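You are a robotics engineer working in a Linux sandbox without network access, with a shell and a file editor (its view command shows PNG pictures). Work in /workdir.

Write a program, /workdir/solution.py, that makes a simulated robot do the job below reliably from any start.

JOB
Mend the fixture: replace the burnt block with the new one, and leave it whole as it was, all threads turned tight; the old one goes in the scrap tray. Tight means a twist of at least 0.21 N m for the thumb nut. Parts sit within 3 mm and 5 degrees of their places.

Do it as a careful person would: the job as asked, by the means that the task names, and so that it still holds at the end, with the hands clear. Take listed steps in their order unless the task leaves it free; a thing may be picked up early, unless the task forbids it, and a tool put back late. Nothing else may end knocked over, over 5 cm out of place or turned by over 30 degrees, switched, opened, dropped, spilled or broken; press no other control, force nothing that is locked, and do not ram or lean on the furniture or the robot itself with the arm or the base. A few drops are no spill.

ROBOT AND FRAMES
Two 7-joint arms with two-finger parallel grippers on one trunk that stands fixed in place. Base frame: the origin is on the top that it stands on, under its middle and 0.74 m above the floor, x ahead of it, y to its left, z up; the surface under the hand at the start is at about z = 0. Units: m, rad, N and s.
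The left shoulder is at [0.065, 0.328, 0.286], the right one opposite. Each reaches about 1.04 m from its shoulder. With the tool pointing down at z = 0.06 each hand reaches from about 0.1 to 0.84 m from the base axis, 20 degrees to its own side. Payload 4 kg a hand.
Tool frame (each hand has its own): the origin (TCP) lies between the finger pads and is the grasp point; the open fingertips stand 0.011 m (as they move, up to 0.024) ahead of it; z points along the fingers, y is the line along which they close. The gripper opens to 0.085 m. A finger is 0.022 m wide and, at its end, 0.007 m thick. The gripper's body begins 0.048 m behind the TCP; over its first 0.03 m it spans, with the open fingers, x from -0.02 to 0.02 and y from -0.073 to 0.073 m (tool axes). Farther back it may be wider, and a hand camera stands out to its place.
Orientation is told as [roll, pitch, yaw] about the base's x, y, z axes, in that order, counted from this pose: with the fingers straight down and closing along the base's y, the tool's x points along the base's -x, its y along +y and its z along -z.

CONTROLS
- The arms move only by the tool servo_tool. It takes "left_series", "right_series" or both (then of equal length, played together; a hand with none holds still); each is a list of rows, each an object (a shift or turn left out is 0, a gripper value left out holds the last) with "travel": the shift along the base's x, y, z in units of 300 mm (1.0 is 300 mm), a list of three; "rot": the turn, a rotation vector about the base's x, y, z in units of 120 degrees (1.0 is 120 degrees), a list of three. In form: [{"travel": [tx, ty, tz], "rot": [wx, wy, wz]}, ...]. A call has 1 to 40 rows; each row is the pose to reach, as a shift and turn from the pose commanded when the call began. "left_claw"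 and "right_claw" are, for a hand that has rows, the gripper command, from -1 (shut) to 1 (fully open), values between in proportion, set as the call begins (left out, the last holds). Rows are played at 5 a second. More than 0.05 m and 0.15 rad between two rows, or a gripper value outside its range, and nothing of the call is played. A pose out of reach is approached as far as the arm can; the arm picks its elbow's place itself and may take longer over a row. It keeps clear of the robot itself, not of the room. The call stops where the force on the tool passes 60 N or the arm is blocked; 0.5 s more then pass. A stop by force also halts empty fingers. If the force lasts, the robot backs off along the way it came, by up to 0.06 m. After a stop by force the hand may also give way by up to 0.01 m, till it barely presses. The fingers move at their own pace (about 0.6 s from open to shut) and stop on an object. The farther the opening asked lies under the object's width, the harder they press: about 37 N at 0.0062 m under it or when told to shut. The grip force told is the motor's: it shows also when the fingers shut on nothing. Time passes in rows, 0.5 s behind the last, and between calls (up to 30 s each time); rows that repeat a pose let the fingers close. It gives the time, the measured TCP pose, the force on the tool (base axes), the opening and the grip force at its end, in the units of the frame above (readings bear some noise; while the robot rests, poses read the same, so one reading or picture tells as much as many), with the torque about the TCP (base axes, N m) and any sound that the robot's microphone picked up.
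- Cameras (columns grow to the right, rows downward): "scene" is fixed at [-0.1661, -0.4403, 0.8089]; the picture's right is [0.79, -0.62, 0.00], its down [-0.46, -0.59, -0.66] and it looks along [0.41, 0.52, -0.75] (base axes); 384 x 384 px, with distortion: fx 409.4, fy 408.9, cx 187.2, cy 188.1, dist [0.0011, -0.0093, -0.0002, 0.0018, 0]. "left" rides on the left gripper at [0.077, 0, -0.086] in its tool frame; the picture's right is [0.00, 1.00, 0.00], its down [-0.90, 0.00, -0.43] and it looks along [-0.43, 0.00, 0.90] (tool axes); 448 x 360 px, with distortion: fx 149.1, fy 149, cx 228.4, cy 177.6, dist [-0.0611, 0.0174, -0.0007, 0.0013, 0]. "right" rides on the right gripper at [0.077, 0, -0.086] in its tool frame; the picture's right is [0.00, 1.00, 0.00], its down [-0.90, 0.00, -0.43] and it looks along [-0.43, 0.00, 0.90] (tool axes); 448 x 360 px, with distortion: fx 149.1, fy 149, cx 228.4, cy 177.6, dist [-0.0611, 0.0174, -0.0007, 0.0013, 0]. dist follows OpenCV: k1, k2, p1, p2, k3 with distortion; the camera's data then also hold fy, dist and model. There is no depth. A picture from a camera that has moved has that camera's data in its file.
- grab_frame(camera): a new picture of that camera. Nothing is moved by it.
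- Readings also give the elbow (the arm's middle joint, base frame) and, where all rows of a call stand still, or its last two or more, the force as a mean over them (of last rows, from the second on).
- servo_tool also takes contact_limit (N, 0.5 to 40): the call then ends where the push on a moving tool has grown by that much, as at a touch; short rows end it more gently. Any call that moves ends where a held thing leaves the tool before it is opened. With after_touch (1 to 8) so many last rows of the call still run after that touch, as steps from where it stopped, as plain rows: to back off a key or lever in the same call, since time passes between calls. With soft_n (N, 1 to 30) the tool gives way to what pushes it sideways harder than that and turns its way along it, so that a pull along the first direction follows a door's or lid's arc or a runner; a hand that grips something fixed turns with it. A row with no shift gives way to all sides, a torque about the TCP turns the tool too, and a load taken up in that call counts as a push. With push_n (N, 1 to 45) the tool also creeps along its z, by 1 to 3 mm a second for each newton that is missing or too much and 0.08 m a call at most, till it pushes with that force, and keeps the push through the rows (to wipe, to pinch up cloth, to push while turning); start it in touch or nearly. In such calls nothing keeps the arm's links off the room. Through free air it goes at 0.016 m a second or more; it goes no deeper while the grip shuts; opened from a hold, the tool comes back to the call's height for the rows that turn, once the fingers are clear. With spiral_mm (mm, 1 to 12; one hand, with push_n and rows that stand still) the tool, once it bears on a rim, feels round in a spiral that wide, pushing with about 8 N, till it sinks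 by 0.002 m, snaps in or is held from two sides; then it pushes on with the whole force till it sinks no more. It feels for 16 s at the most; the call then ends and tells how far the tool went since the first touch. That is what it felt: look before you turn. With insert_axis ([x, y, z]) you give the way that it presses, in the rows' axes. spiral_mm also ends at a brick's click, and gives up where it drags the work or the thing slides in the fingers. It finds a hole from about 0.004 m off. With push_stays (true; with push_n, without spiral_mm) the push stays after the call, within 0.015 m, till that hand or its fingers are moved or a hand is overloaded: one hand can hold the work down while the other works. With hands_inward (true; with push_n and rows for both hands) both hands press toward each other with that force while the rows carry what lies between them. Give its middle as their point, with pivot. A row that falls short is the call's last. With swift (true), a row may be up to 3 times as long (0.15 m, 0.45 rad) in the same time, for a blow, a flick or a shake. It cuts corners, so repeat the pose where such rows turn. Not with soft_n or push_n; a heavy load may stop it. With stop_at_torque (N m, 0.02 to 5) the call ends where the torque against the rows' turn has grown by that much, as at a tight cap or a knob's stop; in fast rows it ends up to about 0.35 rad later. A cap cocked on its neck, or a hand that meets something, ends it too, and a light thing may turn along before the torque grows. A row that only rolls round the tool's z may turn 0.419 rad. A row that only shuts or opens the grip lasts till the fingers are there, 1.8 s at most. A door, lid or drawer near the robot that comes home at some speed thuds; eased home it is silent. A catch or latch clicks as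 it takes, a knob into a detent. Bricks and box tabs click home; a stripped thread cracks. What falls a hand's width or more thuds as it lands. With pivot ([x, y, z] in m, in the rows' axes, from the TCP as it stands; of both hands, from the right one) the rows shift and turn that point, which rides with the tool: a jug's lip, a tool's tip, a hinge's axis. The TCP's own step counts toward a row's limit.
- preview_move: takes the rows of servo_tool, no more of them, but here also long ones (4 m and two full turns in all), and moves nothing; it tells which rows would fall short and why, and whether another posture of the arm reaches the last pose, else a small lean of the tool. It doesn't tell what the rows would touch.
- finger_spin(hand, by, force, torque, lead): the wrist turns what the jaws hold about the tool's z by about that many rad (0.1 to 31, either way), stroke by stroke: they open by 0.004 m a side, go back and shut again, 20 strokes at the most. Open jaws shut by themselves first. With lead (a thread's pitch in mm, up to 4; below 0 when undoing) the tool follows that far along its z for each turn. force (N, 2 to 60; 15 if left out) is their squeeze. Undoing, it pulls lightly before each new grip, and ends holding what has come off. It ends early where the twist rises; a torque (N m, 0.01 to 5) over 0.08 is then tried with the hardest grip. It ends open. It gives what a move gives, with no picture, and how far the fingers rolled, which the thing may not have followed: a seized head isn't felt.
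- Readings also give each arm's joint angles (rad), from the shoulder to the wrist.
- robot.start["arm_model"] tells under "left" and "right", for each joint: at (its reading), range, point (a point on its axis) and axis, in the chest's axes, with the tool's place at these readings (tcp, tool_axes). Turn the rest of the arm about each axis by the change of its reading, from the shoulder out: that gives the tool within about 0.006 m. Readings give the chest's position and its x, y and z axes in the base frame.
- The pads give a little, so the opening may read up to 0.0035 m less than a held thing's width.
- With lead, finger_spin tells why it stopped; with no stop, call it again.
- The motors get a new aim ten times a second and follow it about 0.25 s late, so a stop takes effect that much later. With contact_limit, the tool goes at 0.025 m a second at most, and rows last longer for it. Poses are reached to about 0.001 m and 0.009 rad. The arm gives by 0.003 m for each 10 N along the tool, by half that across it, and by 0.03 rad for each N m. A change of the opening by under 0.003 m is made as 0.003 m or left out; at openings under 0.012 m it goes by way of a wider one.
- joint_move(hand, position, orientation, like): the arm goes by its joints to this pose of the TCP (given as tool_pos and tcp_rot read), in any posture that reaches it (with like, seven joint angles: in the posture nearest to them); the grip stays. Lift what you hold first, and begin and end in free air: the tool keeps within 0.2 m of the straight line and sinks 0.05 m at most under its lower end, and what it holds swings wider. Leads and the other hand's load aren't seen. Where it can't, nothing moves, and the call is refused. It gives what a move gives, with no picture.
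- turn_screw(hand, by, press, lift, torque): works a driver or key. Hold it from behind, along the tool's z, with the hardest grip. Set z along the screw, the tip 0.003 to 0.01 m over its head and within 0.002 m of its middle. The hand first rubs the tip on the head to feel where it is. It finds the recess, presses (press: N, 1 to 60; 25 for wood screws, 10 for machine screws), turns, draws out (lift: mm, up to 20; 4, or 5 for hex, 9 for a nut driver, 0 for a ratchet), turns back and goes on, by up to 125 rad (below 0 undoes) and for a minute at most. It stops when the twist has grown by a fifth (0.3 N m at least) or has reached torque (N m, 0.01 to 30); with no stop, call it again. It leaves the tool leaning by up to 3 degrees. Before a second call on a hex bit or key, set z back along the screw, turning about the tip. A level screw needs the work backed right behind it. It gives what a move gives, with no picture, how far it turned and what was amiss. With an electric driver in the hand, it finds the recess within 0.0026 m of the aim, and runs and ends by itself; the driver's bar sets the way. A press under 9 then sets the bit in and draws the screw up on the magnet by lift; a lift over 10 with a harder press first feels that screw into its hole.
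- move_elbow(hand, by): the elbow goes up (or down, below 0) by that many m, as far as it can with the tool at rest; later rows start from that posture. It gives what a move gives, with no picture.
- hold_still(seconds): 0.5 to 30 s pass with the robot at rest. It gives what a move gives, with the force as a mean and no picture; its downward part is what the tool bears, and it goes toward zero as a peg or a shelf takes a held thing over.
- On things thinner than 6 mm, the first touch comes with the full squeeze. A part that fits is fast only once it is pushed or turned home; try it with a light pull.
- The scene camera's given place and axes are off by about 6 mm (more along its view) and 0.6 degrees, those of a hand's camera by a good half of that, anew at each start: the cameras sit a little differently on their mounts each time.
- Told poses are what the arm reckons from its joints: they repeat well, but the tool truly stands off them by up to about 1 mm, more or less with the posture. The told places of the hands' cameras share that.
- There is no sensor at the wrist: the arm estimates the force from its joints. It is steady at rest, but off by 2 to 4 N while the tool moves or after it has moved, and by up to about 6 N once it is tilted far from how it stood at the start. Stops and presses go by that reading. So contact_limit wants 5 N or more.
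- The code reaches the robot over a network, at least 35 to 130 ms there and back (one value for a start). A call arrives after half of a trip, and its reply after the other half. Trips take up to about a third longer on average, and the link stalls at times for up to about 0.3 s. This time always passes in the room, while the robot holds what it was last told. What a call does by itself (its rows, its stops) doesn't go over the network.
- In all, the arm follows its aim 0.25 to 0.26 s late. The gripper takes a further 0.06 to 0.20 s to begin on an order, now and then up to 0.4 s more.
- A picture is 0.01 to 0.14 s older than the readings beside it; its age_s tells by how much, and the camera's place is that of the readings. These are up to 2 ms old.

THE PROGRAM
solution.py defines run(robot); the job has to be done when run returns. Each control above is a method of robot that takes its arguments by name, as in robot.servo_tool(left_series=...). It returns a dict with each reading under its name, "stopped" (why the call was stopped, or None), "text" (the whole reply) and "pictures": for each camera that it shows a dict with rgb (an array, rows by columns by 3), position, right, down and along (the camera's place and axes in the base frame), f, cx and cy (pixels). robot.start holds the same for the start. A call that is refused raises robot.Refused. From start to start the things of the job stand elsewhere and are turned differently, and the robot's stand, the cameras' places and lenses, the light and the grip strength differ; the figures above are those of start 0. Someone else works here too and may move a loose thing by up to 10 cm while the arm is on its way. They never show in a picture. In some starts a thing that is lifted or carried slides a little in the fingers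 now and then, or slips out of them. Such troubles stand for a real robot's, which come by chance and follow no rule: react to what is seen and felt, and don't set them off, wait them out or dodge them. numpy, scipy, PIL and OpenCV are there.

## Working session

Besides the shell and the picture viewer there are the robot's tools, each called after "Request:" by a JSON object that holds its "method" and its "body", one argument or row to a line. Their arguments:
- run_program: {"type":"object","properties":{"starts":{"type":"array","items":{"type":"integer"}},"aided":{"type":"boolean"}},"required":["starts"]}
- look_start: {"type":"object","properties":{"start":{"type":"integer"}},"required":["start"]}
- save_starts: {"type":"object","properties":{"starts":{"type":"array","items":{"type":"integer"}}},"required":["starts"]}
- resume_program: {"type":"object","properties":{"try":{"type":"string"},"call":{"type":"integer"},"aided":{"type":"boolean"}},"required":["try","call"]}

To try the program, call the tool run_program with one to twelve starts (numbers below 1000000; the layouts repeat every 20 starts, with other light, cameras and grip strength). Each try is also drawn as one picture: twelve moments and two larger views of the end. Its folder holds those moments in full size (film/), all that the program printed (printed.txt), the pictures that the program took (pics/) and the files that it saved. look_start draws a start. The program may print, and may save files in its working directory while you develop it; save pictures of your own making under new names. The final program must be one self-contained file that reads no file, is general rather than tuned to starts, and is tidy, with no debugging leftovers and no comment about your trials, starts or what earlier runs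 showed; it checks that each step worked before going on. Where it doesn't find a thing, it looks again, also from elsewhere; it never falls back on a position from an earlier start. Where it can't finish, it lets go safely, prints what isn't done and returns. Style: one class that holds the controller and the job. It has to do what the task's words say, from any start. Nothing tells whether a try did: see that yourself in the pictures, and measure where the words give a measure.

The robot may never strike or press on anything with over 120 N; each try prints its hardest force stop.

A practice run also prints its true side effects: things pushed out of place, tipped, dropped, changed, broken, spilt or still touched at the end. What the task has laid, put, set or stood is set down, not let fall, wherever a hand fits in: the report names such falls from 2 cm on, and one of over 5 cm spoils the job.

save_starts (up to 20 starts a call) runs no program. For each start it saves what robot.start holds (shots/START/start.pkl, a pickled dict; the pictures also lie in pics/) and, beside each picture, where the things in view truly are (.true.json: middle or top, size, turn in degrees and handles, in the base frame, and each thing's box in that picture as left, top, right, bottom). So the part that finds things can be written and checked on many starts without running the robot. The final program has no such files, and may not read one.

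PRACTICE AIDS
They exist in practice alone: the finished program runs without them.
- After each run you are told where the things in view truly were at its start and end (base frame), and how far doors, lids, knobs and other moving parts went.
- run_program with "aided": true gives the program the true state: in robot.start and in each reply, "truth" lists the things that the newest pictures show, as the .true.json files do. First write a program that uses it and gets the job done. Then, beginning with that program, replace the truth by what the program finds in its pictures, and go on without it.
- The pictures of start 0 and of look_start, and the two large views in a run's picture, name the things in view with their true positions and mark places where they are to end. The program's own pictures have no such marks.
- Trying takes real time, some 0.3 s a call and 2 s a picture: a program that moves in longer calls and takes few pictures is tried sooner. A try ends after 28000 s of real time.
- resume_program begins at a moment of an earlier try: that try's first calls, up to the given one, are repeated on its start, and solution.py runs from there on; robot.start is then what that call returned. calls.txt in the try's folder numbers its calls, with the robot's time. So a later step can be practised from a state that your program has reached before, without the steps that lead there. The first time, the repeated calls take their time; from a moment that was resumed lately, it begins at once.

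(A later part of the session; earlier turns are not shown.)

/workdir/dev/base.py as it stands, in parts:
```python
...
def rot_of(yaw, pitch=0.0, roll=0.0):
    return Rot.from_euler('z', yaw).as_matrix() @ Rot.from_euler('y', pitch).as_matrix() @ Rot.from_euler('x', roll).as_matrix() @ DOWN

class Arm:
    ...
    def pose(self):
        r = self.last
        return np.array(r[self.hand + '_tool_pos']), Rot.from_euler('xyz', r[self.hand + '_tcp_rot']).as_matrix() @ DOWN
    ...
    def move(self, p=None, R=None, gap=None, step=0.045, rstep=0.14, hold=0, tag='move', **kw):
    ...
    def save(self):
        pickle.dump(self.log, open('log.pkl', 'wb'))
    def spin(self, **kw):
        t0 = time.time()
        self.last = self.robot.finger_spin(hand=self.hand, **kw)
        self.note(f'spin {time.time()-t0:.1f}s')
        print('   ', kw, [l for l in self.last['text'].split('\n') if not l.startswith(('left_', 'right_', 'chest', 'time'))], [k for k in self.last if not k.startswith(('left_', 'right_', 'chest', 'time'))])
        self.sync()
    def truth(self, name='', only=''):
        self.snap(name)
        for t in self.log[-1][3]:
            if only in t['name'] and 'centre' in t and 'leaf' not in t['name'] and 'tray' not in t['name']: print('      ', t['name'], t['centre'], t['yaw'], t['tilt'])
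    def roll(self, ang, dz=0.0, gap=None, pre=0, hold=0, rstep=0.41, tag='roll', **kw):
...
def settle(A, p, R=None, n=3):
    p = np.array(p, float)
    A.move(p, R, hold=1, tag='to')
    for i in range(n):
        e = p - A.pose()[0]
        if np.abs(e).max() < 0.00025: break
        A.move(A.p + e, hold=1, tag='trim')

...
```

```bash
cd /workdir && grep -h -A1 "^spin" runs/*/printed.txt | cut -c1-420 | head -40; grep -h "^undo\|^back" runs/006_start0/printed.txt | sed -E 's/ p=.*r=/ r=/; s/ F=.*q=/ q=/' | head -8; python3 - <<'E'
import pickle
s=pickle.load(open('/workdir/shots/0/start.pkl','rb'))
print(s.keys())
import pprint; pprint.pprint(s['arm_model']['right'],width=200)
E
```

```text
spin 2.4s          t=8.0 p=[0.206, 0.1891, 0.1216] cmd=[0.205, 0.19, 0.1015] r=[0.002, 0.002, 0.002] F=[-0.4, -0.2, 1.2] T=[0.02, 0.15, -0.06] gap=0.0 f=29.2 q=[3.047, -0.145, 2.302, 2.532, 0.215, 0.525, 2.213] stop=the jaws are shut, and hold nothing pics=[]
    {'by': -3.14, 'lead': -2.0, 'torque': 0.6, 'force': 30} ['fingers rolled: 0.0', 'strokes: 0', 'stopped: the jaws are shut, and hold nothing'] ['stopped', 'text', 'fingers rolled', 'strokes', 'truth', 'pictures']
--
spin 2.1s          t=10.2 p=[0.206, 0.1891, 0.1216] cmd=[0.206, 0.1891, 0.1216] r=[0.002, 0.002, 0.002] F=[-0.5, -0.5, 1.1] T=[0.07, 0.15, -0.04] gap=0.0 f=29.6 q=[3.047, -0.145, 2.302, 2.532, 0.215, 0.525, 2.213] stop=the jaws are shut, and hold nothing pics=[]
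    {'by': -3.14, 'lead': -2.0, 'torque': 0.6, 'force': 30} ['fingers rolled: 0.0', 'strokes: 0', 'stopped: the jaws are shut, and hold nothing'] ['stopped', 'text', 'fingers rolled', 'strokes', 'truth', 'pictures']
--
spin 2.2s          t=12.3 p=[0.206, 0.1891, 0.1216] cmd=[0.206, 0.1891, 0.1216] r=[0.002, 0.002, 0.002] F=[-0.5, -0.4, 1.2] T=[0.06, 0.15, -0.04] gap=0.0 f=29.3 q=[3.047, -0.145, 2.302, 2.532, 0.215, 0.525, 2.213] stop=the jaws are shut, and hold nothing pics=[]
    {'by': -3.14, 'lead': -2.0, 'torque': 0.6, 'force': 30} ['fingers rolled: 0.0', 'strokes: 0', 'stopped: the jaws are shut, and hold nothing'] ['stopped', 'text', 'fingers rolled', 'strokes', 'truth', 'pictures']
--
spin 2.2s          t=14.5 p=[0.206, 0.1891, 0.1216] cmd=[0.206, 0.1891, 0.1216] r=[0.002, 0.002, 0.002] F=[-0.6, -0.6, 1.1] T=[0.08, 0.14, -0.05] gap=0.0 f=30.1 q=[3.047, -0.145, 2.302, 2.532, 0.215, 0.525, 2.213] stop=the jaws are shut, and hold nothing pics=[]
    {'by': -3.14, 'lead': -2.0, 'torque': 0.6, 'force': 30} ['fingers rolled: 0.0', 'strokes: 0', 'stopped: the jaws are shut, and hold nothing'] ['stopped', 'text', 'fingers rolled', 'strokes', 'truth', 'pictures']
--
spin 2.1s          t=16.6 p=[0.206, 0.1891, 0.1216] cmd=[0.206, 0.1891, 0.1216] r=[0.002, 0.002, 0.002] F=[-0.6, -0.6, 1.2] T=[0.08, 0.14, -0.04] gap=0.0 f=29.5 q=[3.047, -0.145, 2.302, 2.532, 0.215, 0.525, 2.213] stop=the jaws are shut, and hold nothing pics=[]
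    {'by': -3.14, 'lead': -2.0, 'torque': 0.6, 'force': 30} ['fingers rolled: 0.0', 'strokes: 0', 'stopped: the jaws are shut, and hold nothing'] ['stopped', 'text', 'fingers rolled', 'strokes', 'truth', 'pictures']
--
spin 2.1s          t=18.8 p=[0.206, 0.1891, 0.1216] cmd=[0.206, 0.1891, 0.1216] r=[0.002, 0.002, 0.002] F=[-0.5, -0.3, 1.0] T=[0.03, 0.15, -0.04] gap=0.0 f=29.5 q=[3.047, -0.145, 2.302, 2.532, 0.215, 0.525, 2.213] stop=the jaws are shut, and hold nothing pics=[]
    {'by': -3.14, 'lead': -2.0, 'torque': 0.6, 'force': 30} ['fingers rolled: 0.0', 'strokes: 0', 'stopped: the jaws are shut, and hold nothing'] ['stopped', 'text', 'fingers rolled', 'strokes', 'truth', 'pictures']
--
spin 34.8s         t=32.8 p=[0.2053, 0.1898, 0.1022] cmd=[0.205, 0.19, 0.1015] r=[0.003, -0.002, 1.572] F=[-1.0, -1.3, 0.5] T=[0.35, -0.1, 0.05] gap=0.0449 f=0.1 q=[0.824, 0.953, -0.93, 1.429, 0.791, 1.155, 2.843] stop=None pics=[]
    {'by': -3.14, 'lead': -2.0, 'torque': 0.6, 'force': 30} ['fingers rolled: -3.142', 'strokes: 2'] ['stopped', 'text', 'fingers rolled', 'strokes', 'truth', 'pictures']
--
spin 31.0s         t=54.0 p=[0.2051, 0.1897, 0.103] cmd=[0.2053, 0.1898, 0.1022] r=[0.003, 0.0, 1.572] F=[0.4, -1.8, -0.3] T=[0.27, -0.03, -0.03] gap=0.0449 f=0.1 q=[0.817, 0.963, -0.955, 1.428, 0.812, 1.173, 2.829] stop=None pics=[]
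    {'by': -3.14, 'lead': -2.0, 'torque': 0.6, 'force': 30} ['fingers rolled: -3.142', 'strokes: 2'] ['stopped', 'text', 'fingers rolled', 'strokes', 'truth', 'pictures']
--
spin 31.3s         t=75.4 p=[0.2051, 0.1893, 0.1032] cmd=[0.2051, 0.1897, 0.103] r=[0.002, 0.004, 1.572] F=[-0.1, -0.6, -0.8] T=[0.33, -0.09, 0.05] gap=0.0449 f=0.0 q=[0.812, 0.972, -0.972, 1.426, 0.826, 1.185, 2.82] stop=None pics=[]
    {'by': -3.14, 'lead': -2.0, 'torque': 0.6, 'force': 30} ['fingers rolled: -3.142', 'strokes: 2'] ['stopped', 'text', 'fingers rolled', 'strokes', 'truth', 'pictures']
--
spin 31.9s         t=96.7 p=[0.205, 0.1902, 0.1038] cmd=[0.2051, 0.1893, 0.1032] r=[0.002, 0.0, 1.568] F=[-0.1, -1.3, 0.8] T=[0.22, -0.03, 0.0] gap=0.0449 f=0.0 q=[0.806, 0.976, -0.984, 1.424, 0.836, 1.19, 2.81] stop=None pics=[]
    {'by': -3.14, 'lead': -2.0, 'torque': 0.6, 'force': 30} ['fingers rolled: -3.142', 'strokes: 2'] ['stopped', 'text', 'fingers rolled', 'strokes', 'truth', 'pictures']
--
spin 25.6s         t=117.9 p=[0.2052, 0.1898, 0.1045] cmd=[0.205, 0.1902, 0.1038] r=[0.0, 0.001, 1.568] F=[0.3, -1.8, 0.5] T=[0.33, 0.02, 0.07] gap=0.0449 f=0.1 q=[0.806, 0.977, -0.991, 1.424, 0.843, 1.196, 2.805] stop=None pics=[]
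    {'by': -3.14, 'lead': -2.0, 'torque': 0.6, 'force': 30} ['fingers rolled: -3.142', 'strokes: 2'] ['stopped', 'text', 'fingers rolled', 'strokes', 'truth', 'pictures']
--
spin 23.4s         t=139.1 p=[0.2053, 0.1899, 0.1055] cmd=[0.2052, 0.1898, 0.1045] r=[0.0, -0.002, 1.569] F=[0.7, -2.1, -0.5] T=[0.34, 0.05, -0.08] gap=0.0449 f=0.1 q=[0.803, 0.979, -0.998, 1.426, 0.848, 1.197, 2.803] stop=None pics=[]
    {'by': -3.14, 'lead': -2.0, 'torque': 0.6, 'force': 30} ['fingers rolled: -3.142', 'strokes: 2'] ['stopped', 'text', 'fingers rolled', 'strokes', 'truth', 'pictures']
--
spin 1.7s          t=700.3 p=[0.202, 0.1898, 0.1118] cmd=[0.2022, 0.1891, 0.1105] r=[-0.017, 0.005, -2.754] F=[-1.6, -1.3, -0.4] T=[0.17, -0.24, -0.07] gap=0.0 f=29.6 q=[1.648, 0.775, 0.616, 1.485, -0.504, 1.025, -0.52] stop=the grip shut on nothing pics=[]
    {'by': 1.5, 'lead': 1.25, 'torque': 0.35} ['fingers rolled: 0.0', 'strokes: 0', 'stopped: the grip shut on nothing'] ['stopped', 'text', 'fingers rolled', 'strokes', 'truth', 'pictures']
back 1.3s          t=224.6 r=[0.006, -0.002, 3.138] q=[1.442, 0.553, 0.318, 1.876, -0.243, 0.754, -0.993] stop=None pics=[]
undo 10.2s         t=230.0 r=[0.002, -0.003, 1.576] q=[0.466, 1.133, -1.473, 1.848, 1.168, 1.363, 2.466] stop=None pics=[]
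back 6.3s          t=234.7 r=[0.003, 0.0, 3.136] q=[1.904, 0.764, 1.079, 1.892, -0.805, 1.004, -0.466] stop=None pics=[]
undo 10.2s         t=239.8 r=[0.002, 0.0, 1.579] q=[0.476, 1.054, -1.382, 1.848, 1.103, 1.272, 2.517] stop=None pics=[]
back 6.9s          t=245.3 r=[0.003, -0.004, 3.142] q=[1.897, 0.757, 1.072, 1.892, -0.799, 1.002, -0.463] stop=None pics=[]
undo 8.9s          t=250.4 r=[0.004, 0.002, 1.578] q=[0.475, 1.058, -1.388, 1.845, 1.103, 1.281, 2.517] stop=None pics=[]
back 6.6s          t=255.8 r=[0.004, -0.001, 3.136] q=[1.887, 0.74, 1.044, 1.895, -0.777, 0.983, -0.489] stop=None pics=[]
undo 7.2s          t=261.1 r=[0.003, 0.0, 1.574] q=[0.468, 1.119, -1.464, 1.845, 1.154, 1.356, 2.475] stop=None pics=[]
dict_keys(['stopped', 'text', 'time', 'left_tool_pos', 'left_tcp_rot', 'left_contact_force', 'left_ft_torque', 'left_finger_gap', 'left_finger_force', 'left_joint angles', 'left_elbow', 'right_tool_pos', 'right_tcp_rot', 'right_contact_force', 'right_ft_torque', 'right_finger_gap', 'right_finger_force', 'right_joint angles', 'right_elbow', 'chest position', 'chest axes', 'pictures', 'arm_model'])
{'at': [0.05184, 0.39305, -0.63547, 1.52629, 0.23841, 1.30184, 2.42723],
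 'axis': [[0.0, 0.0, 1.0], [-0.0519, 0.9987, 0.0], [-0.3825, -0.0199, -0.9237], [-0.5893, 0.7753, 0.2273], [-0.728, -0.6315, 0.2669], [-0.6554, 0.7553, -0.0002], [0.0008, 0.001, 1.0]],
 'point': [[0.06, -0.33, -0.1283], [0.0603, -0.3354, 0.0], [0.1411, -0.3376, 0.1944], [0.2178, -0.3284, 0.3902], [0.3658, -0.1919, 0.336], [0.4428, -0.1248, 0.3077], [0.4425, -0.1249, 0.1403]],
 'range': [[-3.05433, 3.05433], [-2.19911, 2.19911], [-3.05433, 3.05433], [0.03491, 2.53073], [-3.05433, 3.05433], [-2.04204, 2.04204], [-3.05433, 3.05433]],
 'slides': [False, False, False, False, False, False, False],
 'tcp': [0.4424, -0.125, -0.0018],
 'tool_axes': [[-1.0, -0.0002, 0.0008], [-0.0002, 1.0, -0.001], [-0.0008, -0.001, -1.0]]}
```

```bash
cd /workdir && python3 - <<'E'
import json,glob,cv2,numpy as np
ims=[]
for s in range(20):
    th={}
    for f in glob.glob(f'shots/{s}/pics/*.true.json'):
        for t in json.load(open(f))['things']:
            if 'centre' in t: th[(t['name'],tuple(t['centre']))]=t
    d={}
    for (n,c),t in th.items(): d.setdefault(n,[]).append((c[:2],t['yaw']))
    print(s, 'bar',d.get('bridge bar'),'new',d.get('new block'),'tray',d.get('scrap tray'),'leaf',d.get('fixture leaflet'))
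    im=cv2.imread(glob.glob(f'shots/{s}/pics/*scene.png')[0]); cv2.putText(im,str(s),(5,25),0,0.8,(0,255,255),2); ims.append(im)
cv2.imwrite('/tmp/m.png',np.vstack([np.hstack(ims[i:i+5]) for i in range(0,20,5)]))
E
```

```text
0 bar [((0.205, 0.13), -90.0)] new [((0.192, -0.017), 38.0)] tray [((0.145, -0.2), -93.0)] leaf [((0.5, 0.174), -84.0)]
1 bar [((0.205, 0.23), -90.0)] new [((0.068, 0.102), 130.0)] tray [((0.145, -0.1), -93.0)] leaf [((0.442, 0.327), -79.0)]
2 bar [((0.205, 0.13), -90.0)] new [((0.071, 0.093), 64.0)] tray [((0.137, -0.08), -98.0)] leaf [((0.471, 0.171), -78.0)]
3 bar [((0.205, 0.13), -90.0)] new [((0.056, 0.165), 140.0)] tray [((0.154, -0.057), -25.0)] leaf [((0.473, 0.202), -75.0)]
4 bar [((0.205, 0.13), -90.0)] new [((0.213, -0.049), 167.0)] tray [((0.145, -0.2), -93.0)] leaf [((0.503, 0.203), -93.0)]
5 bar [((0.155, 0.13), -90.0)] new [((0.236, 0.169), 52.0)] tray [((0.189, -0.132), -176.0)] leaf [((0.423, 0.082), -81.0)]
6 bar [((0.205, 0.13), -90.0)] new [((0.073, 0.092), -102.0)] tray None leaf [((0.463, 0.147), -84.0)]
7 bar [((0.205, 0.13), -90.0)] new [((0.111, 0.202), -62.0)] tray None leaf [((0.439, 0.176), -82.0)]
8 bar [((0.205, 0.13), -90.0)] new [((0.245, -0.015), 31.0)] tray [((0.145, -0.2), -93.0)] leaf [((0.497, 0.179), -82.0)]
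9 bar [((0.205, 0.13), -90.0)] new [((0.073, 0.101), -60.0)] tray [((0.26, -0.077), 121.0)] leaf [((0.477, 0.247), -77.0)]
10 bar [((0.205, 0.23), -90.0)] new [((0.08, 0.118), 18.0)] tray [((0.232, -0.053), 173.0)] leaf [((0.489, 0.291), -91.0)]
11 bar [((0.155, 0.13), -90.0)] new [((0.057, 0.074), -171.0)] tray [((0.217, -0.137), 117.0)] leaf [((0.455, 0.124), -93.0)]
12 bar [((0.105, 0.13), -90.0)] new [((0.141, -0.022), -131.0)] tray None leaf [((0.338, 0.143), -86.0)]
13 bar [((0.155, 0.18), -90.0)] new [((0.201, 0.025), 158.0)] tray None leaf [((0.438, 0.185), -86.0)]
14 bar [((0.205, 0.13), -90.0)] new [((0.175, -0.083), -111.0)] tray None leaf [((0.444, 0.226), -88.0)]
15 bar [((0.205, 0.08), -90.0)] new [((0.305, 0.113), 67.0)] tray [((0.243, -0.159), -26.0)] leaf [((0.474, 0.168), -82.0)]
16 bar [((0.205, 0.13), -90.0)] new [((0.268, -0.123), -134.0)] tray [((0.145, -0.2), -93.0)] leaf [((0.47, 0.225), -78.0)]
17 bar [((0.195, -0.23), 90.0)] new [((0.282, -0.093), 81.0)] tray [((0.255, 0.1), 87.0)] leaf None
18 bar [((0.205, 0.23), -90.0)] new [((0.239, 0.074), -136.0)] tray [((0.145, -0.1), -93.0)] leaf [((0.441, 0.221), -86.0)]
19 bar [((0.205, 0.13), -90.0)] new [((0.125, 0.227), -84.0)] tray [((0.207, -0.156), 125.0)] leaf [((0.461, 0.255), -77.0)]
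```

View /tmp/m.png

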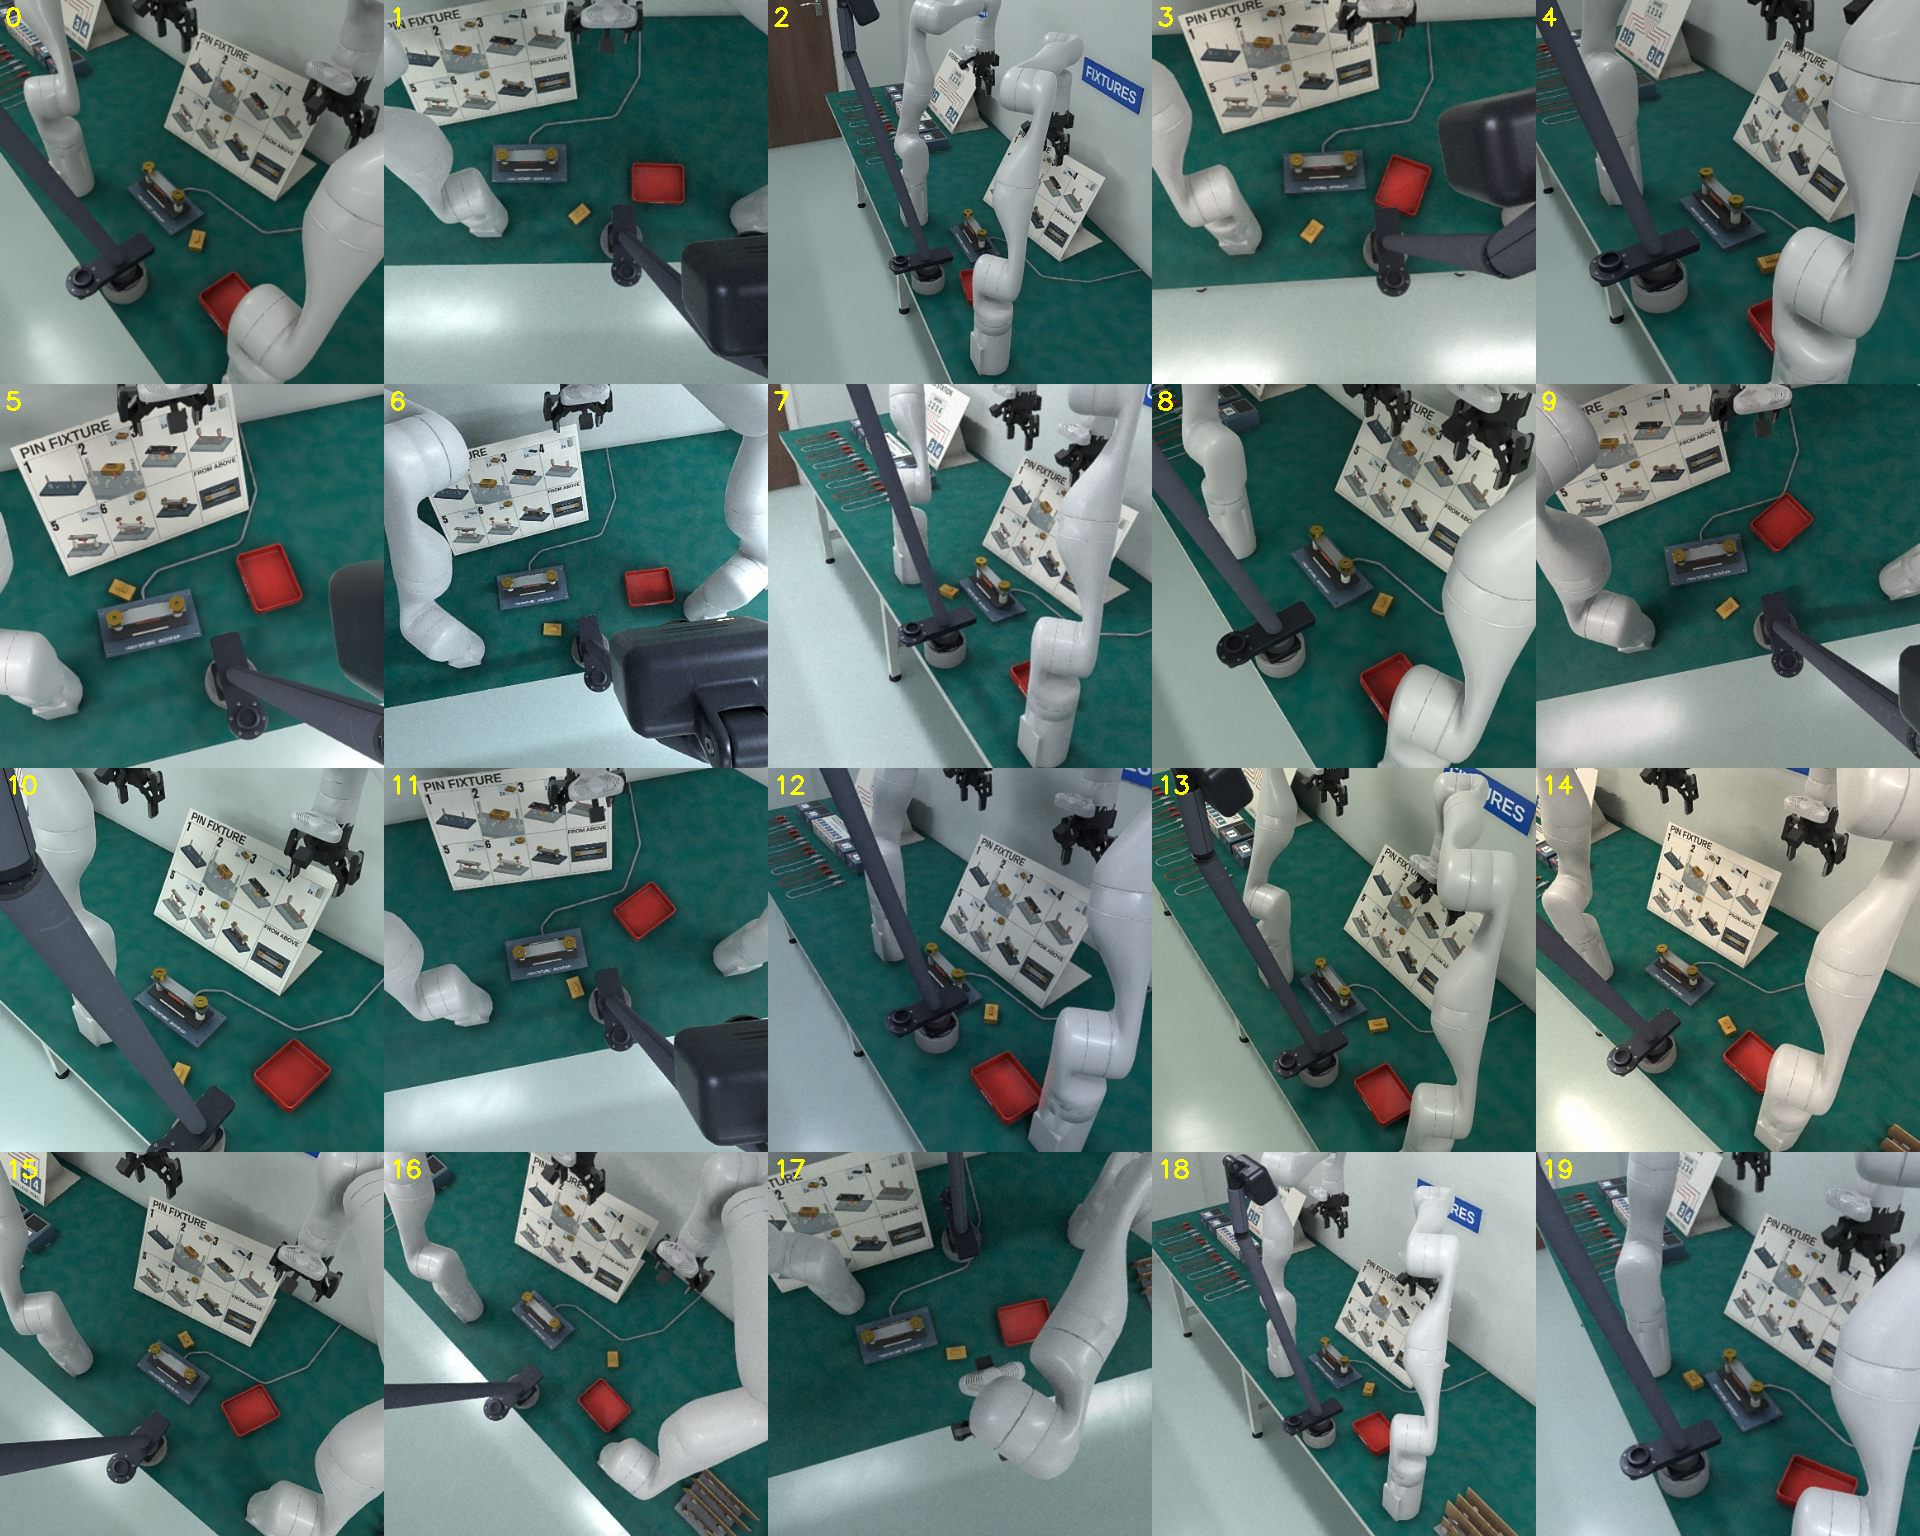

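```bash
cd /workdir && cat dev/base.py > solution.py; cat >> solution.py <<'E'

def run(robot):
    A = Arm(robot, 'right')
    tr = [t for t in robot.start['truth'] if 'nut' in t['name']]
    c = np.array(min(tr, key=lambda t: t['centre'][1])['centre'])
    x, y = c[:2]
    phi = np.arctan2(y + 0.33, x - 0.06)
    Y = rot_of(phi - np.pi)
    A.move([0.3, y, 0.3], Y, gap=0.042)
    A.move([x, y, 0.14])
    A.move([x, y, 0.1015])
    S = 1.5 * np.pi
    A.roll(-S / 2)
    for i in range(12):
        A.roll(0, gap=0.02 if i == 0 else 0.026, tag='grip')
        A.roll(S, dz=0.00125 * 0.75, tag='undo')
        print(A.last['right_elbow'])
        if i >= 8:
            p = A.p.copy()
            A.move(p + [0, 0, 0.005], hold=1, tag='pull')
            if A.pose()[0][2] > p[2] + 0.0035: break
            A.move(p, tag='relax')
        A.roll(0, gap=0.042, tag='open')
        A.roll(-S, tag='back', swift=bool(i % 2), rstep=0.41)
        print(A.last['right_elbow'])
    A.move([x, y, 0.125])
    A.truth('hover', 'nut')
    settle(A, [x, y, 0.118])
    A.move([A.p[0], A.p[1], 0.1075], step=0.002, hold=1, tag='  ins')
    A.truth('nut on', 'nut')
    if A.pose()[0][2] > 0.112: return A.save()
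    for i in range(3):
        A.roll(-S / 3, dz=-0.00125 / 4, tag='do')
        A.truth('nut on', 'nut')
        p = A.p.copy()
        A.move(p + [0, 0, 0.006], hold=1, tag='pull')
        A.truth('nut pulled', 'nut')
        A.move(p, hold=1, tag='relax')
    A.move(A.p + [0, 0, 0.0015], hold=1, tag='ease')
    for i in range(10):
        A.roll(0, gap=0.042, tag='open')
        A.roll(S, tag='back')
        A.roll(0, gap=0.026, tag='grip')
        A.roll(-S, dz=-0.00125 * 0.75, tag='do', stop_at_torque=0.15, rstep=0.3)
        A.truth('nut on', 'nut')
        if A.last['stopped']: break
    A.spin(by=1.5, lead=1.25, torque=0.35)
    A.truth('nut on', 'nut')
    A.save()
E
```

```text
(no output)
```

Request:
{"method": "run_program", "body": {
  "starts": [0,12,15,1],
  "aided": true
}}

```text
start 0: the program ran to its end; ended at 144 s after 75 calls; force stops 0; side effects: none; picture: runs/014_start0/film.png
truly, at the start (base frame, m): new block middle [0.192, -0.017, 0.013], turned 38.0 degrees; nest plate middle [0.205, 0.13, 0.033], turned -90.0 degrees; bridge bar middle [0.205, 0.13, 0.065], turned -90.0 degrees; white sleeve middle [0.205, 0.19, 0.051], turned -90.0 degrees; white sleeve middle [0.205, 0.07, 0.051], turned -90.0 degrees; thumb nut middle [0.205, 0.19, 0.083], turned -90.0 degrees; thumb nut middle [0.205, 0.07, 0.083], turned -90.0 degrees; burnt block middle [0.205, 0.13, 0.025], turned -90.0 degrees; scrap tray top [0.145, -0.2, 0.004], turned -93.0 degrees; fixture leaflet middle [0.5, 0.174, 0.133], turned -84.0 degrees; scrap tray middle [0.145, -0.2, 0.014], turned -93.0 degrees
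truly, at the end (base frame, m): new block middle [0.192, -0.017, 0.013], turned 38.0 degrees; nest plate middle [0.205, 0.13, 0.033], turned -90.0 degrees; bridge bar middle [0.205, 0.13, 0.065], turned -90.0 degrees; white sleeve middle [0.205, 0.19, 0.051], turned -90.0 degrees; white sleeve middle [0.205, 0.07, 0.051], turned -90.0 degrees; thumb nut middle [0.205, 0.19, 0.083], turned -90.0 degrees; thumb nut middle [0.205, 0.07, 0.089], turned -120.0 degrees; scrap tray top [0.145, -0.2, 0.004], turned -93.0 degrees; scrap tray middle [0.145, -0.2, 0.014], turned -93.0 degrees; fixture leaflet middle [0.5, 0.174, 0.133], turned -84.0 degrees
, 0.1074] cmd=[0.2045, 0.0699, 0.1081] r=[0.005, 0.002, 0.441] F=[1.0, -1.2, -0.5] T=[0.28, 0.15, -0.01] gap=0.0421 f=0.1 q=[0.492, 0.967, -1.288, 1.843, 1.019, 1.182, 1.445] stop=None pics=[]
grip 2.5s          t=125.0 p=[0.205, 0.0699, 0.1081] cmd=[0.2045, 0.0699, 0.1081] r=[0.002, 0.002, 0.438] F=[0.1, -1.9, -0.1] T=[0.31, -0.14, 0.03] gap=0.0276 f=18.1 q=[0.494, 0.965, -1.286, 1.843, 1.016, 1.183, 1.445] stop=None pics=[]
do 8.7s            t=129.2 p=[0.205, 0.0695, 0.1069] cmd=[0.2045, 0.0699, 0.1071] r=[-0.001, 0.0, 2.009] F=[1.9, -3.5, -0.5] T=[0.09, -0.02, 0.05] gap=0.0276 f=17.4 q=[1.82, 0.67, 0.906, 1.895, -0.668, 0.909, -1.716] stop=None pics=[]
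       thumb nut [0.205, 0.19, 0.083] -90.0 0
       thumb nut [0.205, 0.07, 0.089] 3.0 0
open 1.2s          t=130.4 p=[0.2045, 0.0702, 0.107] cmd=[0.2045, 0.0699, 0.1071] r=[-0.002, 0.0, 2.005] F=[0.7, -0.7, -1.0] T=[0.2, 0.08, -0.08] gap=0.0421 f=0.1 q=[1.82, 0.67, 0.906, 1.894, -0.668, 0.909, -1.721] stop=None pics=[]
back 5.2s          t=134.7 p=[0.2049, 0.0699, 0.1065] cmd=[0.2045, 0.0699, 0.1071] r=[0.003, -0.003, 0.44] F=[0.7, -1.9, -0.2] T=[0.41, -0.07, -0.1] gap=0.0421 f=0.1 q=[0.49, 0.986, -1.311, 1.848, 1.045, 1.204, 1.421] stop=None pics=[]
grip 1.2s          t=135.7 p=[0.2048, 0.0695, 0.1064] cmd=[0.2045, 0.0699, 0.1071] r=[0.001, -0.003, 0.44] F=[0.5, -1.7, 0.2] T=[0.37, -0.03, -0.11] gap=0.0276 f=17.6 q=[0.492, 0.986, -1.309, 1.848, 1.044, 1.204, 1.421] stop=None pics=[]
do 2.7s            t=137.0 p=[0.2047, 0.0698, 0.1061] cmd=[0.2045, 0.0699, 0.1062] r=[0.0, 0.005, -0.195] F=[1.0, -1.4, 0.9] T=[0.4, -0.03, -0.09] gap=0.0276 f=17.6 q=[0.654, 0.721, -0.871, 1.847, 0.686, 0.909, 1.094] stop=stopped in row 3 (right hand): the torque grew by the amount asked; the commanded pose is now the measured one pics=[]
     ['stopped in row 3 (right hand): the torque grew by the amount asked; the commanded pose is now the measured one']
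       thumb nut [0.205, 0.19, 0.083] -90.0 0
       thumb nut [0.205, 0.07, 0.089] -34.0 0
spin 8.1s          t=144.2 p=[0.2051, 0.0702, 0.106] cmd=[0.2047, 0.0698, 0.1061] r=[-0.003, 0.0, -1.693] F=[0.1, -3.0, 0.0] T=[0.52, -0.1, 0.09] gap=0.0416 f=0.0 q=[0.915, 0.583, -0.438, 1.857, 0.335, 0.775, -0.084] stop=None pics=[]
    {'by': 1.5, 'lead': 1.25, 'torque': 0.35} ['fingers rolled: 1.501', 'strokes: 2'] ['stopped', 'text', 'fingers rolled', 'strokes', 'truth', 'pictures']
       thumb nut [0.205, 0.19, 0.083] -90.0 0
       thumb nut [0.205, 0.07, 0.089] -120.0 0

start 12: the program ran to its end; ended at 132 s after 70 calls; force stops 0; side effects: none; picture: runs/014_start12/film.png
truly, at the start (base frame, m): new block middle [0.141, -0.022, 0.013], turned -131.0 degrees; nest plate middle [0.105, 0.13, 0.033], turned -90.0 degrees; bridge bar middle [0.105, 0.13, 0.065], turned -90.0 degrees; white sleeve middle [0.105, 0.19, 0.051], turned -90.0 degrees; white sleeve middle [0.105, 0.07, 0.051], turned -90.0 degrees; thumb nut middle [0.105, 0.19, 0.083], turned -90.0 degrees; thumb nut middle [0.105, 0.07, 0.083], turned -90.0 degrees; burnt block middle [0.105, 0.13, 0.025], turned -90.0 degrees; scrap tray top [0.045, -0.2, 0.004], turned -93.0 degrees; fixture leaflet middle [0.338, 0.143, 0.133], turned -86.0 degrees
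truly, at the end (base frame, m): new block middle [0.141, -0.022, 0.013], turned -131.0 degrees; nest plate middle [0.105, 0.13, 0.033], turned -90.0 degrees; bridge bar middle [0.105, 0.13, 0.065], turned -90.0 degrees; white sleeve middle [0.105, 0.19, 0.051], turned -90.0 degrees; thumb nut middle [0.105, 0.19, 0.083], turned -90.0 degrees; thumb nut middle [0.105, 0.07, 0.09], turned 160.0 degrees; scrap tray top [0.045, -0.2, 0.004], turned -93.0 degrees; fixture leaflet middle [0.338, 0.143, 0.133], turned -86.0 degrees; scrap tray middle [0.045, -0.2, 0.014], turned -93.0 degrees
0.1071] cmd=[0.1042, 0.0696, 0.1126] r=[-0.003, 0.001, 2.241] F=[4.2, 3.5, -11.8] T=[0.17, -0.04, 0.04] gap=0.0276 f=20.6 q=[2.168, 0.703, 1.08, 1.974, -0.775, 0.948, -1.592] stop=None pics=[]
       thumb nut [0.105, 0.19, 0.083] -90.0 0
       thumb nut [0.105, 0.07, 0.09] -74.0 0
relax 1.2s         t=116.1 p=[0.1055, 0.0693, 0.1071] cmd=[0.1042, 0.0696, 0.1066] r=[-0.003, 0.0, 2.241] F=[3.1, -0.5, 3.1] T=[0.07, -0.08, 0.06] gap=0.0276 f=20.9 q=[2.166, 0.703, 1.079, 1.976, -0.775, 0.946, -1.59] stop=None pics=[]
ease 1.3s          t=117.1 p=[0.1055, 0.0693, 0.1071] cmd=[0.1042, 0.0696, 0.1081] r=[-0.005, 0.0, 2.241] F=[3.4, 0.6, -1.8] T=[0.14, -0.06, 0.06] gap=0.0276 f=20.7 q=[2.166, 0.703, 1.079, 1.976, -0.775, 0.946, -1.59] stop=None pics=[]
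open 0.9s          t=118.5 p=[0.1055, 0.0693, 0.107] cmd=[0.1042, 0.0696, 0.1081] r=[-0.005, 0.0, 2.239] F=[0.1, -0.6, 0.3] T=[0.16, 0.11, 0.05] gap=0.042 f=0.1 q=[2.166, 0.703, 1.079, 1.976, -0.775, 0.946, -1.593] stop=None pics=[]
back 3.9s          t=122.5 p=[0.1051, 0.0696, 0.1078] cmd=[0.1042, 0.0696, 0.1081] r=[0.003, -0.003, 0.675] F=[-1.0, -1.0, 0.2] T=[0.19, -0.09, 0.14] gap=0.042 f=0.0 q=[0.689, 0.977, -1.349, 1.922, 1.056, 1.197, 1.372] stop=None pics=[]
grip 2.0s          t=123.5 p=[0.1049, 0.0695, 0.1076] cmd=[0.1042, 0.0696, 0.1081] r=[0.002, -0.003, 0.675] F=[0.1, -0.8, 0.4] T=[0.15, 0.12, 0.01] gap=0.0276 f=15.9 q=[0.691, 0.976, -1.346, 1.922, 1.052, 1.196, 1.372] stop=None pics=[]
do 2.3s            t=124.9 p=[0.1048, 0.0699, 0.1074] cmd=[0.1042, 0.0696, 0.1071] r=[0.0, 0.003, -0.031] F=[0.2, 0.6, -0.2] T=[0.08, 0.05, 0.02] gap=0.0276 f=20.3 q=[0.883, 0.667, -0.85, 1.923, 0.658, 0.857, 1.03] stop=stopped in row 3 (right hand): the torque grew by the amount asked; the commanded pose is now the measured one pics=[]
     ['stopped in row 3 (right hand): the torque grew by the amount asked; the commanded pose is now the measured one']
       thumb nut [0.105, 0.19, 0.083] -90.0 0
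       thumb nut [0.105, 0.07, 0.09] -114.0 0
spin 8.6s          t=132.2 p=[0.1048, 0.0701, 0.107] cmd=[0.1048, 0.0699, 0.1074] r=[-0.002, 0.002, -1.529] F=[-0.6, 0.8, -0.2] T=[-0.1, -0.09, 0.06] gap=0.0416 f=0.0 q=[1.138, 0.543, -0.443, 1.934, 0.333, 0.735, -0.162] stop=None pics=[]
    {'by': 1.5, 'lead': 1.25, 'torque': 0.35} ['fingers rolled: 1.501', 'strokes: 2'] ['stopped', 'text', 'fingers rolled', 'strokes', 'truth', 'pictures']
       thumb nut [0.105, 0.19, 0.083] -90.0 0
       thumb nut [0.105, 0.07, 0.09] 160.0 0

start 15: the program ran to its end; ended at 141 s after 74 calls; force stops 0; side effects: none; picture: runs/014_start15/film.png
truly, at the start (base frame, m): new block middle [0.305, 0.113, 0.013], turned 67.0 degrees; nest plate middle [0.205, 0.08, 0.033], turned -90.0 degrees; bridge bar middle [0.205, 0.08, 0.065], turned -90.0 degrees; white sleeve middle [0.205, 0.14, 0.051], turned -90.0 degrees; white sleeve middle [0.205, 0.02, 0.051], turned -90.0 degrees; thumb nut middle [0.205, 0.14, 0.083], turned -90.0 degrees; thumb nut middle [0.205, 0.02, 0.083], turned -90.0 degrees; burnt block middle [0.205, 0.08, 0.025], turned -90.0 degrees; scrap tray top [0.243, -0.159, 0.004], turned -26.0 degrees; fixture leaflet middle [0.474, 0.168, 0.133], turned -82.0 degrees; scrap tray middle [0.243, -0.159, 0.014], turned -26.0 degrees
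truly, at the end (base frame, m): new block middle [0.305, 0.113, 0.013], turned 67.0 degrees; nest plate middle [0.205, 0.08, 0.033], turned -90.0 degrees; bridge bar middle [0.205, 0.08, 0.065], turned -90.0 degrees; white sleeve middle [0.205, 0.14, 0.051], turned -90.0 degrees; white sleeve middle [0.205, 0.02, 0.051], turned -90.0 degrees; thumb nut middle [0.205, 0.14, 0.083], turned -90.0 degrees; thumb nut middle [0.205, 0.02, 0.089], turned -152.0 degrees; scrap tray top [0.243, -0.159, 0.004], turned -26.0 degrees; scrap tray middle [0.243, -0.159, 0.014], turned -26.0 degrees; fixture leaflet middle [0.474, 0.168, 0.133], turned -82.0 degrees
082] cmd=[0.2047, 0.0199, 0.1081] r=[0.003, 0.001, 0.396] F=[1.0, 0.1, -1.1] T=[-0.02, 0.27, -0.07] gap=0.0421 f=0.0 q=[0.374, 0.958, -1.372, 1.991, 1.051, 1.175, 1.34] stop=None pics=[]
grip 1.4s          t=120.8 p=[0.2044, 0.0198, 0.1081] cmd=[0.2047, 0.0199, 0.1081] r=[0.002, 0.0, 0.391] F=[0.2, 0.4, -0.8] T=[0.01, 0.15, 0.0] gap=0.0277 f=17.9 q=[0.377, 0.956, -1.37, 1.995, 1.051, 1.173, 1.332] stop=None pics=[]
do 8.3s            t=125.1 p=[0.2053, 0.0196, 0.1067] cmd=[0.2047, 0.0199, 0.1071] r=[-0.004, -0.002, 1.958] F=[2.8, -3.5, -0.2] T=[0.28, 0.17, -0.05] gap=0.0277 f=18.5 q=[1.768, 0.557, 0.834, 2.047, -0.586, 0.785, -1.761] stop=None pics=[]
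       thumb nut [0.205, 0.14, 0.083] -90.0 0
       thumb nut [0.205, 0.02, 0.089] 0.0 0
open 1.0s          t=126.1 p=[0.2043, 0.0205, 0.1069] cmd=[0.2047, 0.0199, 0.1071] r=[-0.002, -0.002, 1.967] F=[0.3, -0.7, -0.9] T=[0.23, 0.12, -0.14] gap=0.0421 f=0.0 q=[1.768, 0.557, 0.831, 2.046, -0.585, 0.785, -1.758] stop=None pics=[]
back 4.1s          t=130.3 p=[0.2054, 0.0199, 0.107] cmd=[0.2047, 0.0199, 0.1071] r=[0.006, 0.002, 0.4] F=[0.9, -1.1, -0.4] T=[0.26, 0.13, -0.03] gap=0.0421 f=0.1 q=[0.393, 0.885, -1.283, 1.997, 0.991, 1.086, 1.401] stop=None pics=[]
grip 1.9s          t=131.4 p=[0.205, 0.0201, 0.1069] cmd=[0.2047, 0.0199, 0.1071] r=[-0.004, 0.0, 0.391] F=[0.7, -1.3, -0.1] T=[0.26, 0.14, -0.12] gap=0.0277 f=18.8 q=[0.403, 0.881, -1.276, 1.991, 0.986, 1.091, 1.393] stop=None pics=[]
do 3.4s            t=133.5 p=[0.2051, 0.0201, 0.1066] cmd=[0.2047, 0.0199, 0.1062] r=[-0.003, 0.003, -0.775] F=[0.8, -0.6, 1.1] T=[0.18, 0.12, -0.01] gap=0.0277 f=19.3 q=[0.866, 0.499, -0.417, 2.009, 0.3, 0.695, 0.897] stop=stopped in row 6 (right hand): the torque grew by the amount asked; the commanded pose is now the measured one pics=[]
     ['stopped in row 6 (right hand): the torque grew by the amount asked; the commanded pose is now the measured one']
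       thumb nut [0.205, 0.14, 0.083] -90.0 0
       thumb nut [0.205, 0.02, 0.089] -67.0 0
spin 9.5s          t=140.6 p=[0.205, 0.0202, 0.1063] cmd=[0.2051, 0.0201, 0.1066] r=[-0.004, -0.002, -2.267] F=[0.4, -0.3, -0.6] T=[0.05, 0.11, 0.0] gap=0.0418 f=0.1 q=[1.1, 0.461, -0.098, 2.019, 0.065, 0.665, -0.363] stop=None pics=[]
    {'by': 1.5, 'lead': 1.25, 'torque': 0.35} ['fingers rolled: 1.501', 'strokes: 2'] ['stopped', 'text', 'fingers rolled', 'strokes', 'truth', 'pictures']
       thumb nut [0.205, 0.14, 0.083] -90.0 0
       thumb nut [0.205, 0.02, 0.089] -152.0 0

start 1: the program ran to its end; ended at 139 s after 70 calls; force stops 0; side effects: none; picture: runs/014_start1/film.png
truly, at the start (base frame, m): new block middle [0.068, 0.102, 0.013], turned 130.0 degrees; nest plate middle [0.205, 0.23, 0.033], turned -90.0 degrees; bridge bar middle [0.205, 0.23, 0.065], turned -90.0 degrees; white sleeve middle [0.205, 0.29, 0.051], turned -90.0 degrees; thumb nut middle [0.205, 0.29, 0.083], turned -90.0 degrees; thumb nut middle [0.205, 0.17, 0.083], turned -90.0 degrees; scrap tray top [0.145, -0.1, 0.004], turned -93.0 degrees; fixture leaflet middle [0.442, 0.327, 0.133], turned -79.0 degrees; scrap tray middle [0.145, -0.1, 0.014], turned -93.0 degrees
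truly, at the end (base frame, m): new block middle [0.068, 0.102, 0.013], turned 130.0 degrees; nest plate middle [0.205, 0.23, 0.033], turned -90.0 degrees; bridge bar middle [0.205, 0.23, 0.065], turned -90.0 degrees; white sleeve middle [0.205, 0.29, 0.051], turned -90.0 degrees; thumb nut middle [0.205, 0.29, 0.083], turned -90.0 degrees; thumb nut middle [0.205, 0.17, 0.09], turned 159.0 degrees; scrap tray top [0.145, -0.1, 0.004], turned -93.0 degrees; fixture leaflet middle [0.442, 0.327, 0.133], turned -79.0 degrees; scrap tray middle [0.145, -0.1, 0.014], turned -93.0 degrees
 0.1081] cmd=[0.2047, 0.1693, 0.1126] r=[-0.005, 0.003, 2.077] F=[1.6, 3.0, -5.8] T=[0.12, -0.17, 0.05] gap=0.0276 f=17.0 q=[1.836, 0.885, 1.004, 1.55, -0.789, 1.152, -1.731] stop=None pics=[]
       thumb nut [0.205, 0.29, 0.083] -90.0 0
       thumb nut [0.205, 0.17, 0.09] -83.0 0
relax 1.3s         t=123.0 p=[0.2057, 0.1696, 0.1081] cmd=[0.2047, 0.1693, 0.1066] r=[-0.005, 0.002, 2.077] F=[1.0, 2.4, 2.9] T=[0.03, -0.15, 0.05] gap=0.0276 f=16.7 q=[1.834, 0.883, 1.002, 1.552, -0.789, 1.15, -1.73] stop=None pics=[]
ease 1.5s          t=124.0 p=[0.2057, 0.1697, 0.1081] cmd=[0.2047, 0.1693, 0.1081] r=[-0.003, 0.002, 2.077] F=[0.9, 0.9, 1.6] T=[0.03, -0.16, 0.06] gap=0.0276 f=17.2 q=[1.834, 0.885, 1.002, 1.55, -0.789, 1.152, -1.731] stop=None pics=[]
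open 1.2s          t=125.2 p=[0.2047, 0.1699, 0.1077] cmd=[0.2047, 0.1693, 0.1081] r=[-0.003, 0.003, 2.077] F=[-1.7, 0.6, 2.6] T=[-0.13, -0.12, -0.06] gap=0.042 f=0.1 q=[1.836, 0.885, 1.002, 1.55, -0.789, 1.152, -1.733] stop=None pics=[]
back 4.3s          t=129.7 p=[0.2053, 0.1695, 0.1082] cmd=[0.2047, 0.1693, 0.1081] r=[0.0, 0.005, 0.504] F=[-3.4, 0.2, 1.6] T=[0.17, -0.47, -0.05] gap=0.042 f=0.1 q=[0.709, 1.049, -1.192, 1.494, 0.99, 1.286, 1.632] stop=None pics=[]
grip 2.3s          t=130.8 p=[0.2048, 0.17, 0.1081] cmd=[0.2047, 0.1693, 0.1081] r=[-0.002, 0.0, 0.503] F=[-3.9, 0.5, 1.7] T=[0.08, -0.56, -0.11] gap=0.0276 f=17.4 q=[0.714, 1.045, -1.187, 1.496, 0.991, 1.285, 1.627] stop=None pics=[]
do 3.1s            t=132.1 p=[0.2049, 0.1702, 0.108] cmd=[0.2047, 0.1693, 0.1071] r=[0.0, 0.005, -0.049] F=[-1.0, 1.6, 1.4] T=[-0.2, -0.14, -0.08] gap=0.0276 f=17.8 q=[0.85, 0.855, -0.792, 1.501, 0.654, 1.068, 1.302] stop=stopped in row 3 (right hand): the torque grew by the amount asked; the commanded pose is now the measured one pics=[]
     ['stopped in row 3 (right hand): the torque grew by the amount asked; the commanded pose is now the measured one']
       thumb nut [0.205, 0.29, 0.083] -90.0 0
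       thumb nut [0.205, 0.17, 0.09] -115.0 0
spin 11.2s         t=139.3 p=[0.2058, 0.1712, 0.1075] cmd=[0.2049, 0.1702, 0.108] r=[-0.003, 0.002, -1.545] F=[-4.1, -0.5, 2.9] T=[0.19, -0.4, -0.08] gap=0.0416 f=0.1 q=[1.054, 0.742, -0.389, 1.51, 0.316, 0.951, 0.061] stop=None pics=[]
    {'by': 1.5, 'lead': 1.25, 'torque': 0.35} ['fingers rolled: 1.501', 'strokes: 2'] ['stopped', 'text', 'fingers rolled', 'strokes', 'truth', 'pictures']
       thumb nut [0.205, 0.29, 0.083] -90.0 0
       thumb nut [0.205, 0.17, 0.09] 159.0 0
```

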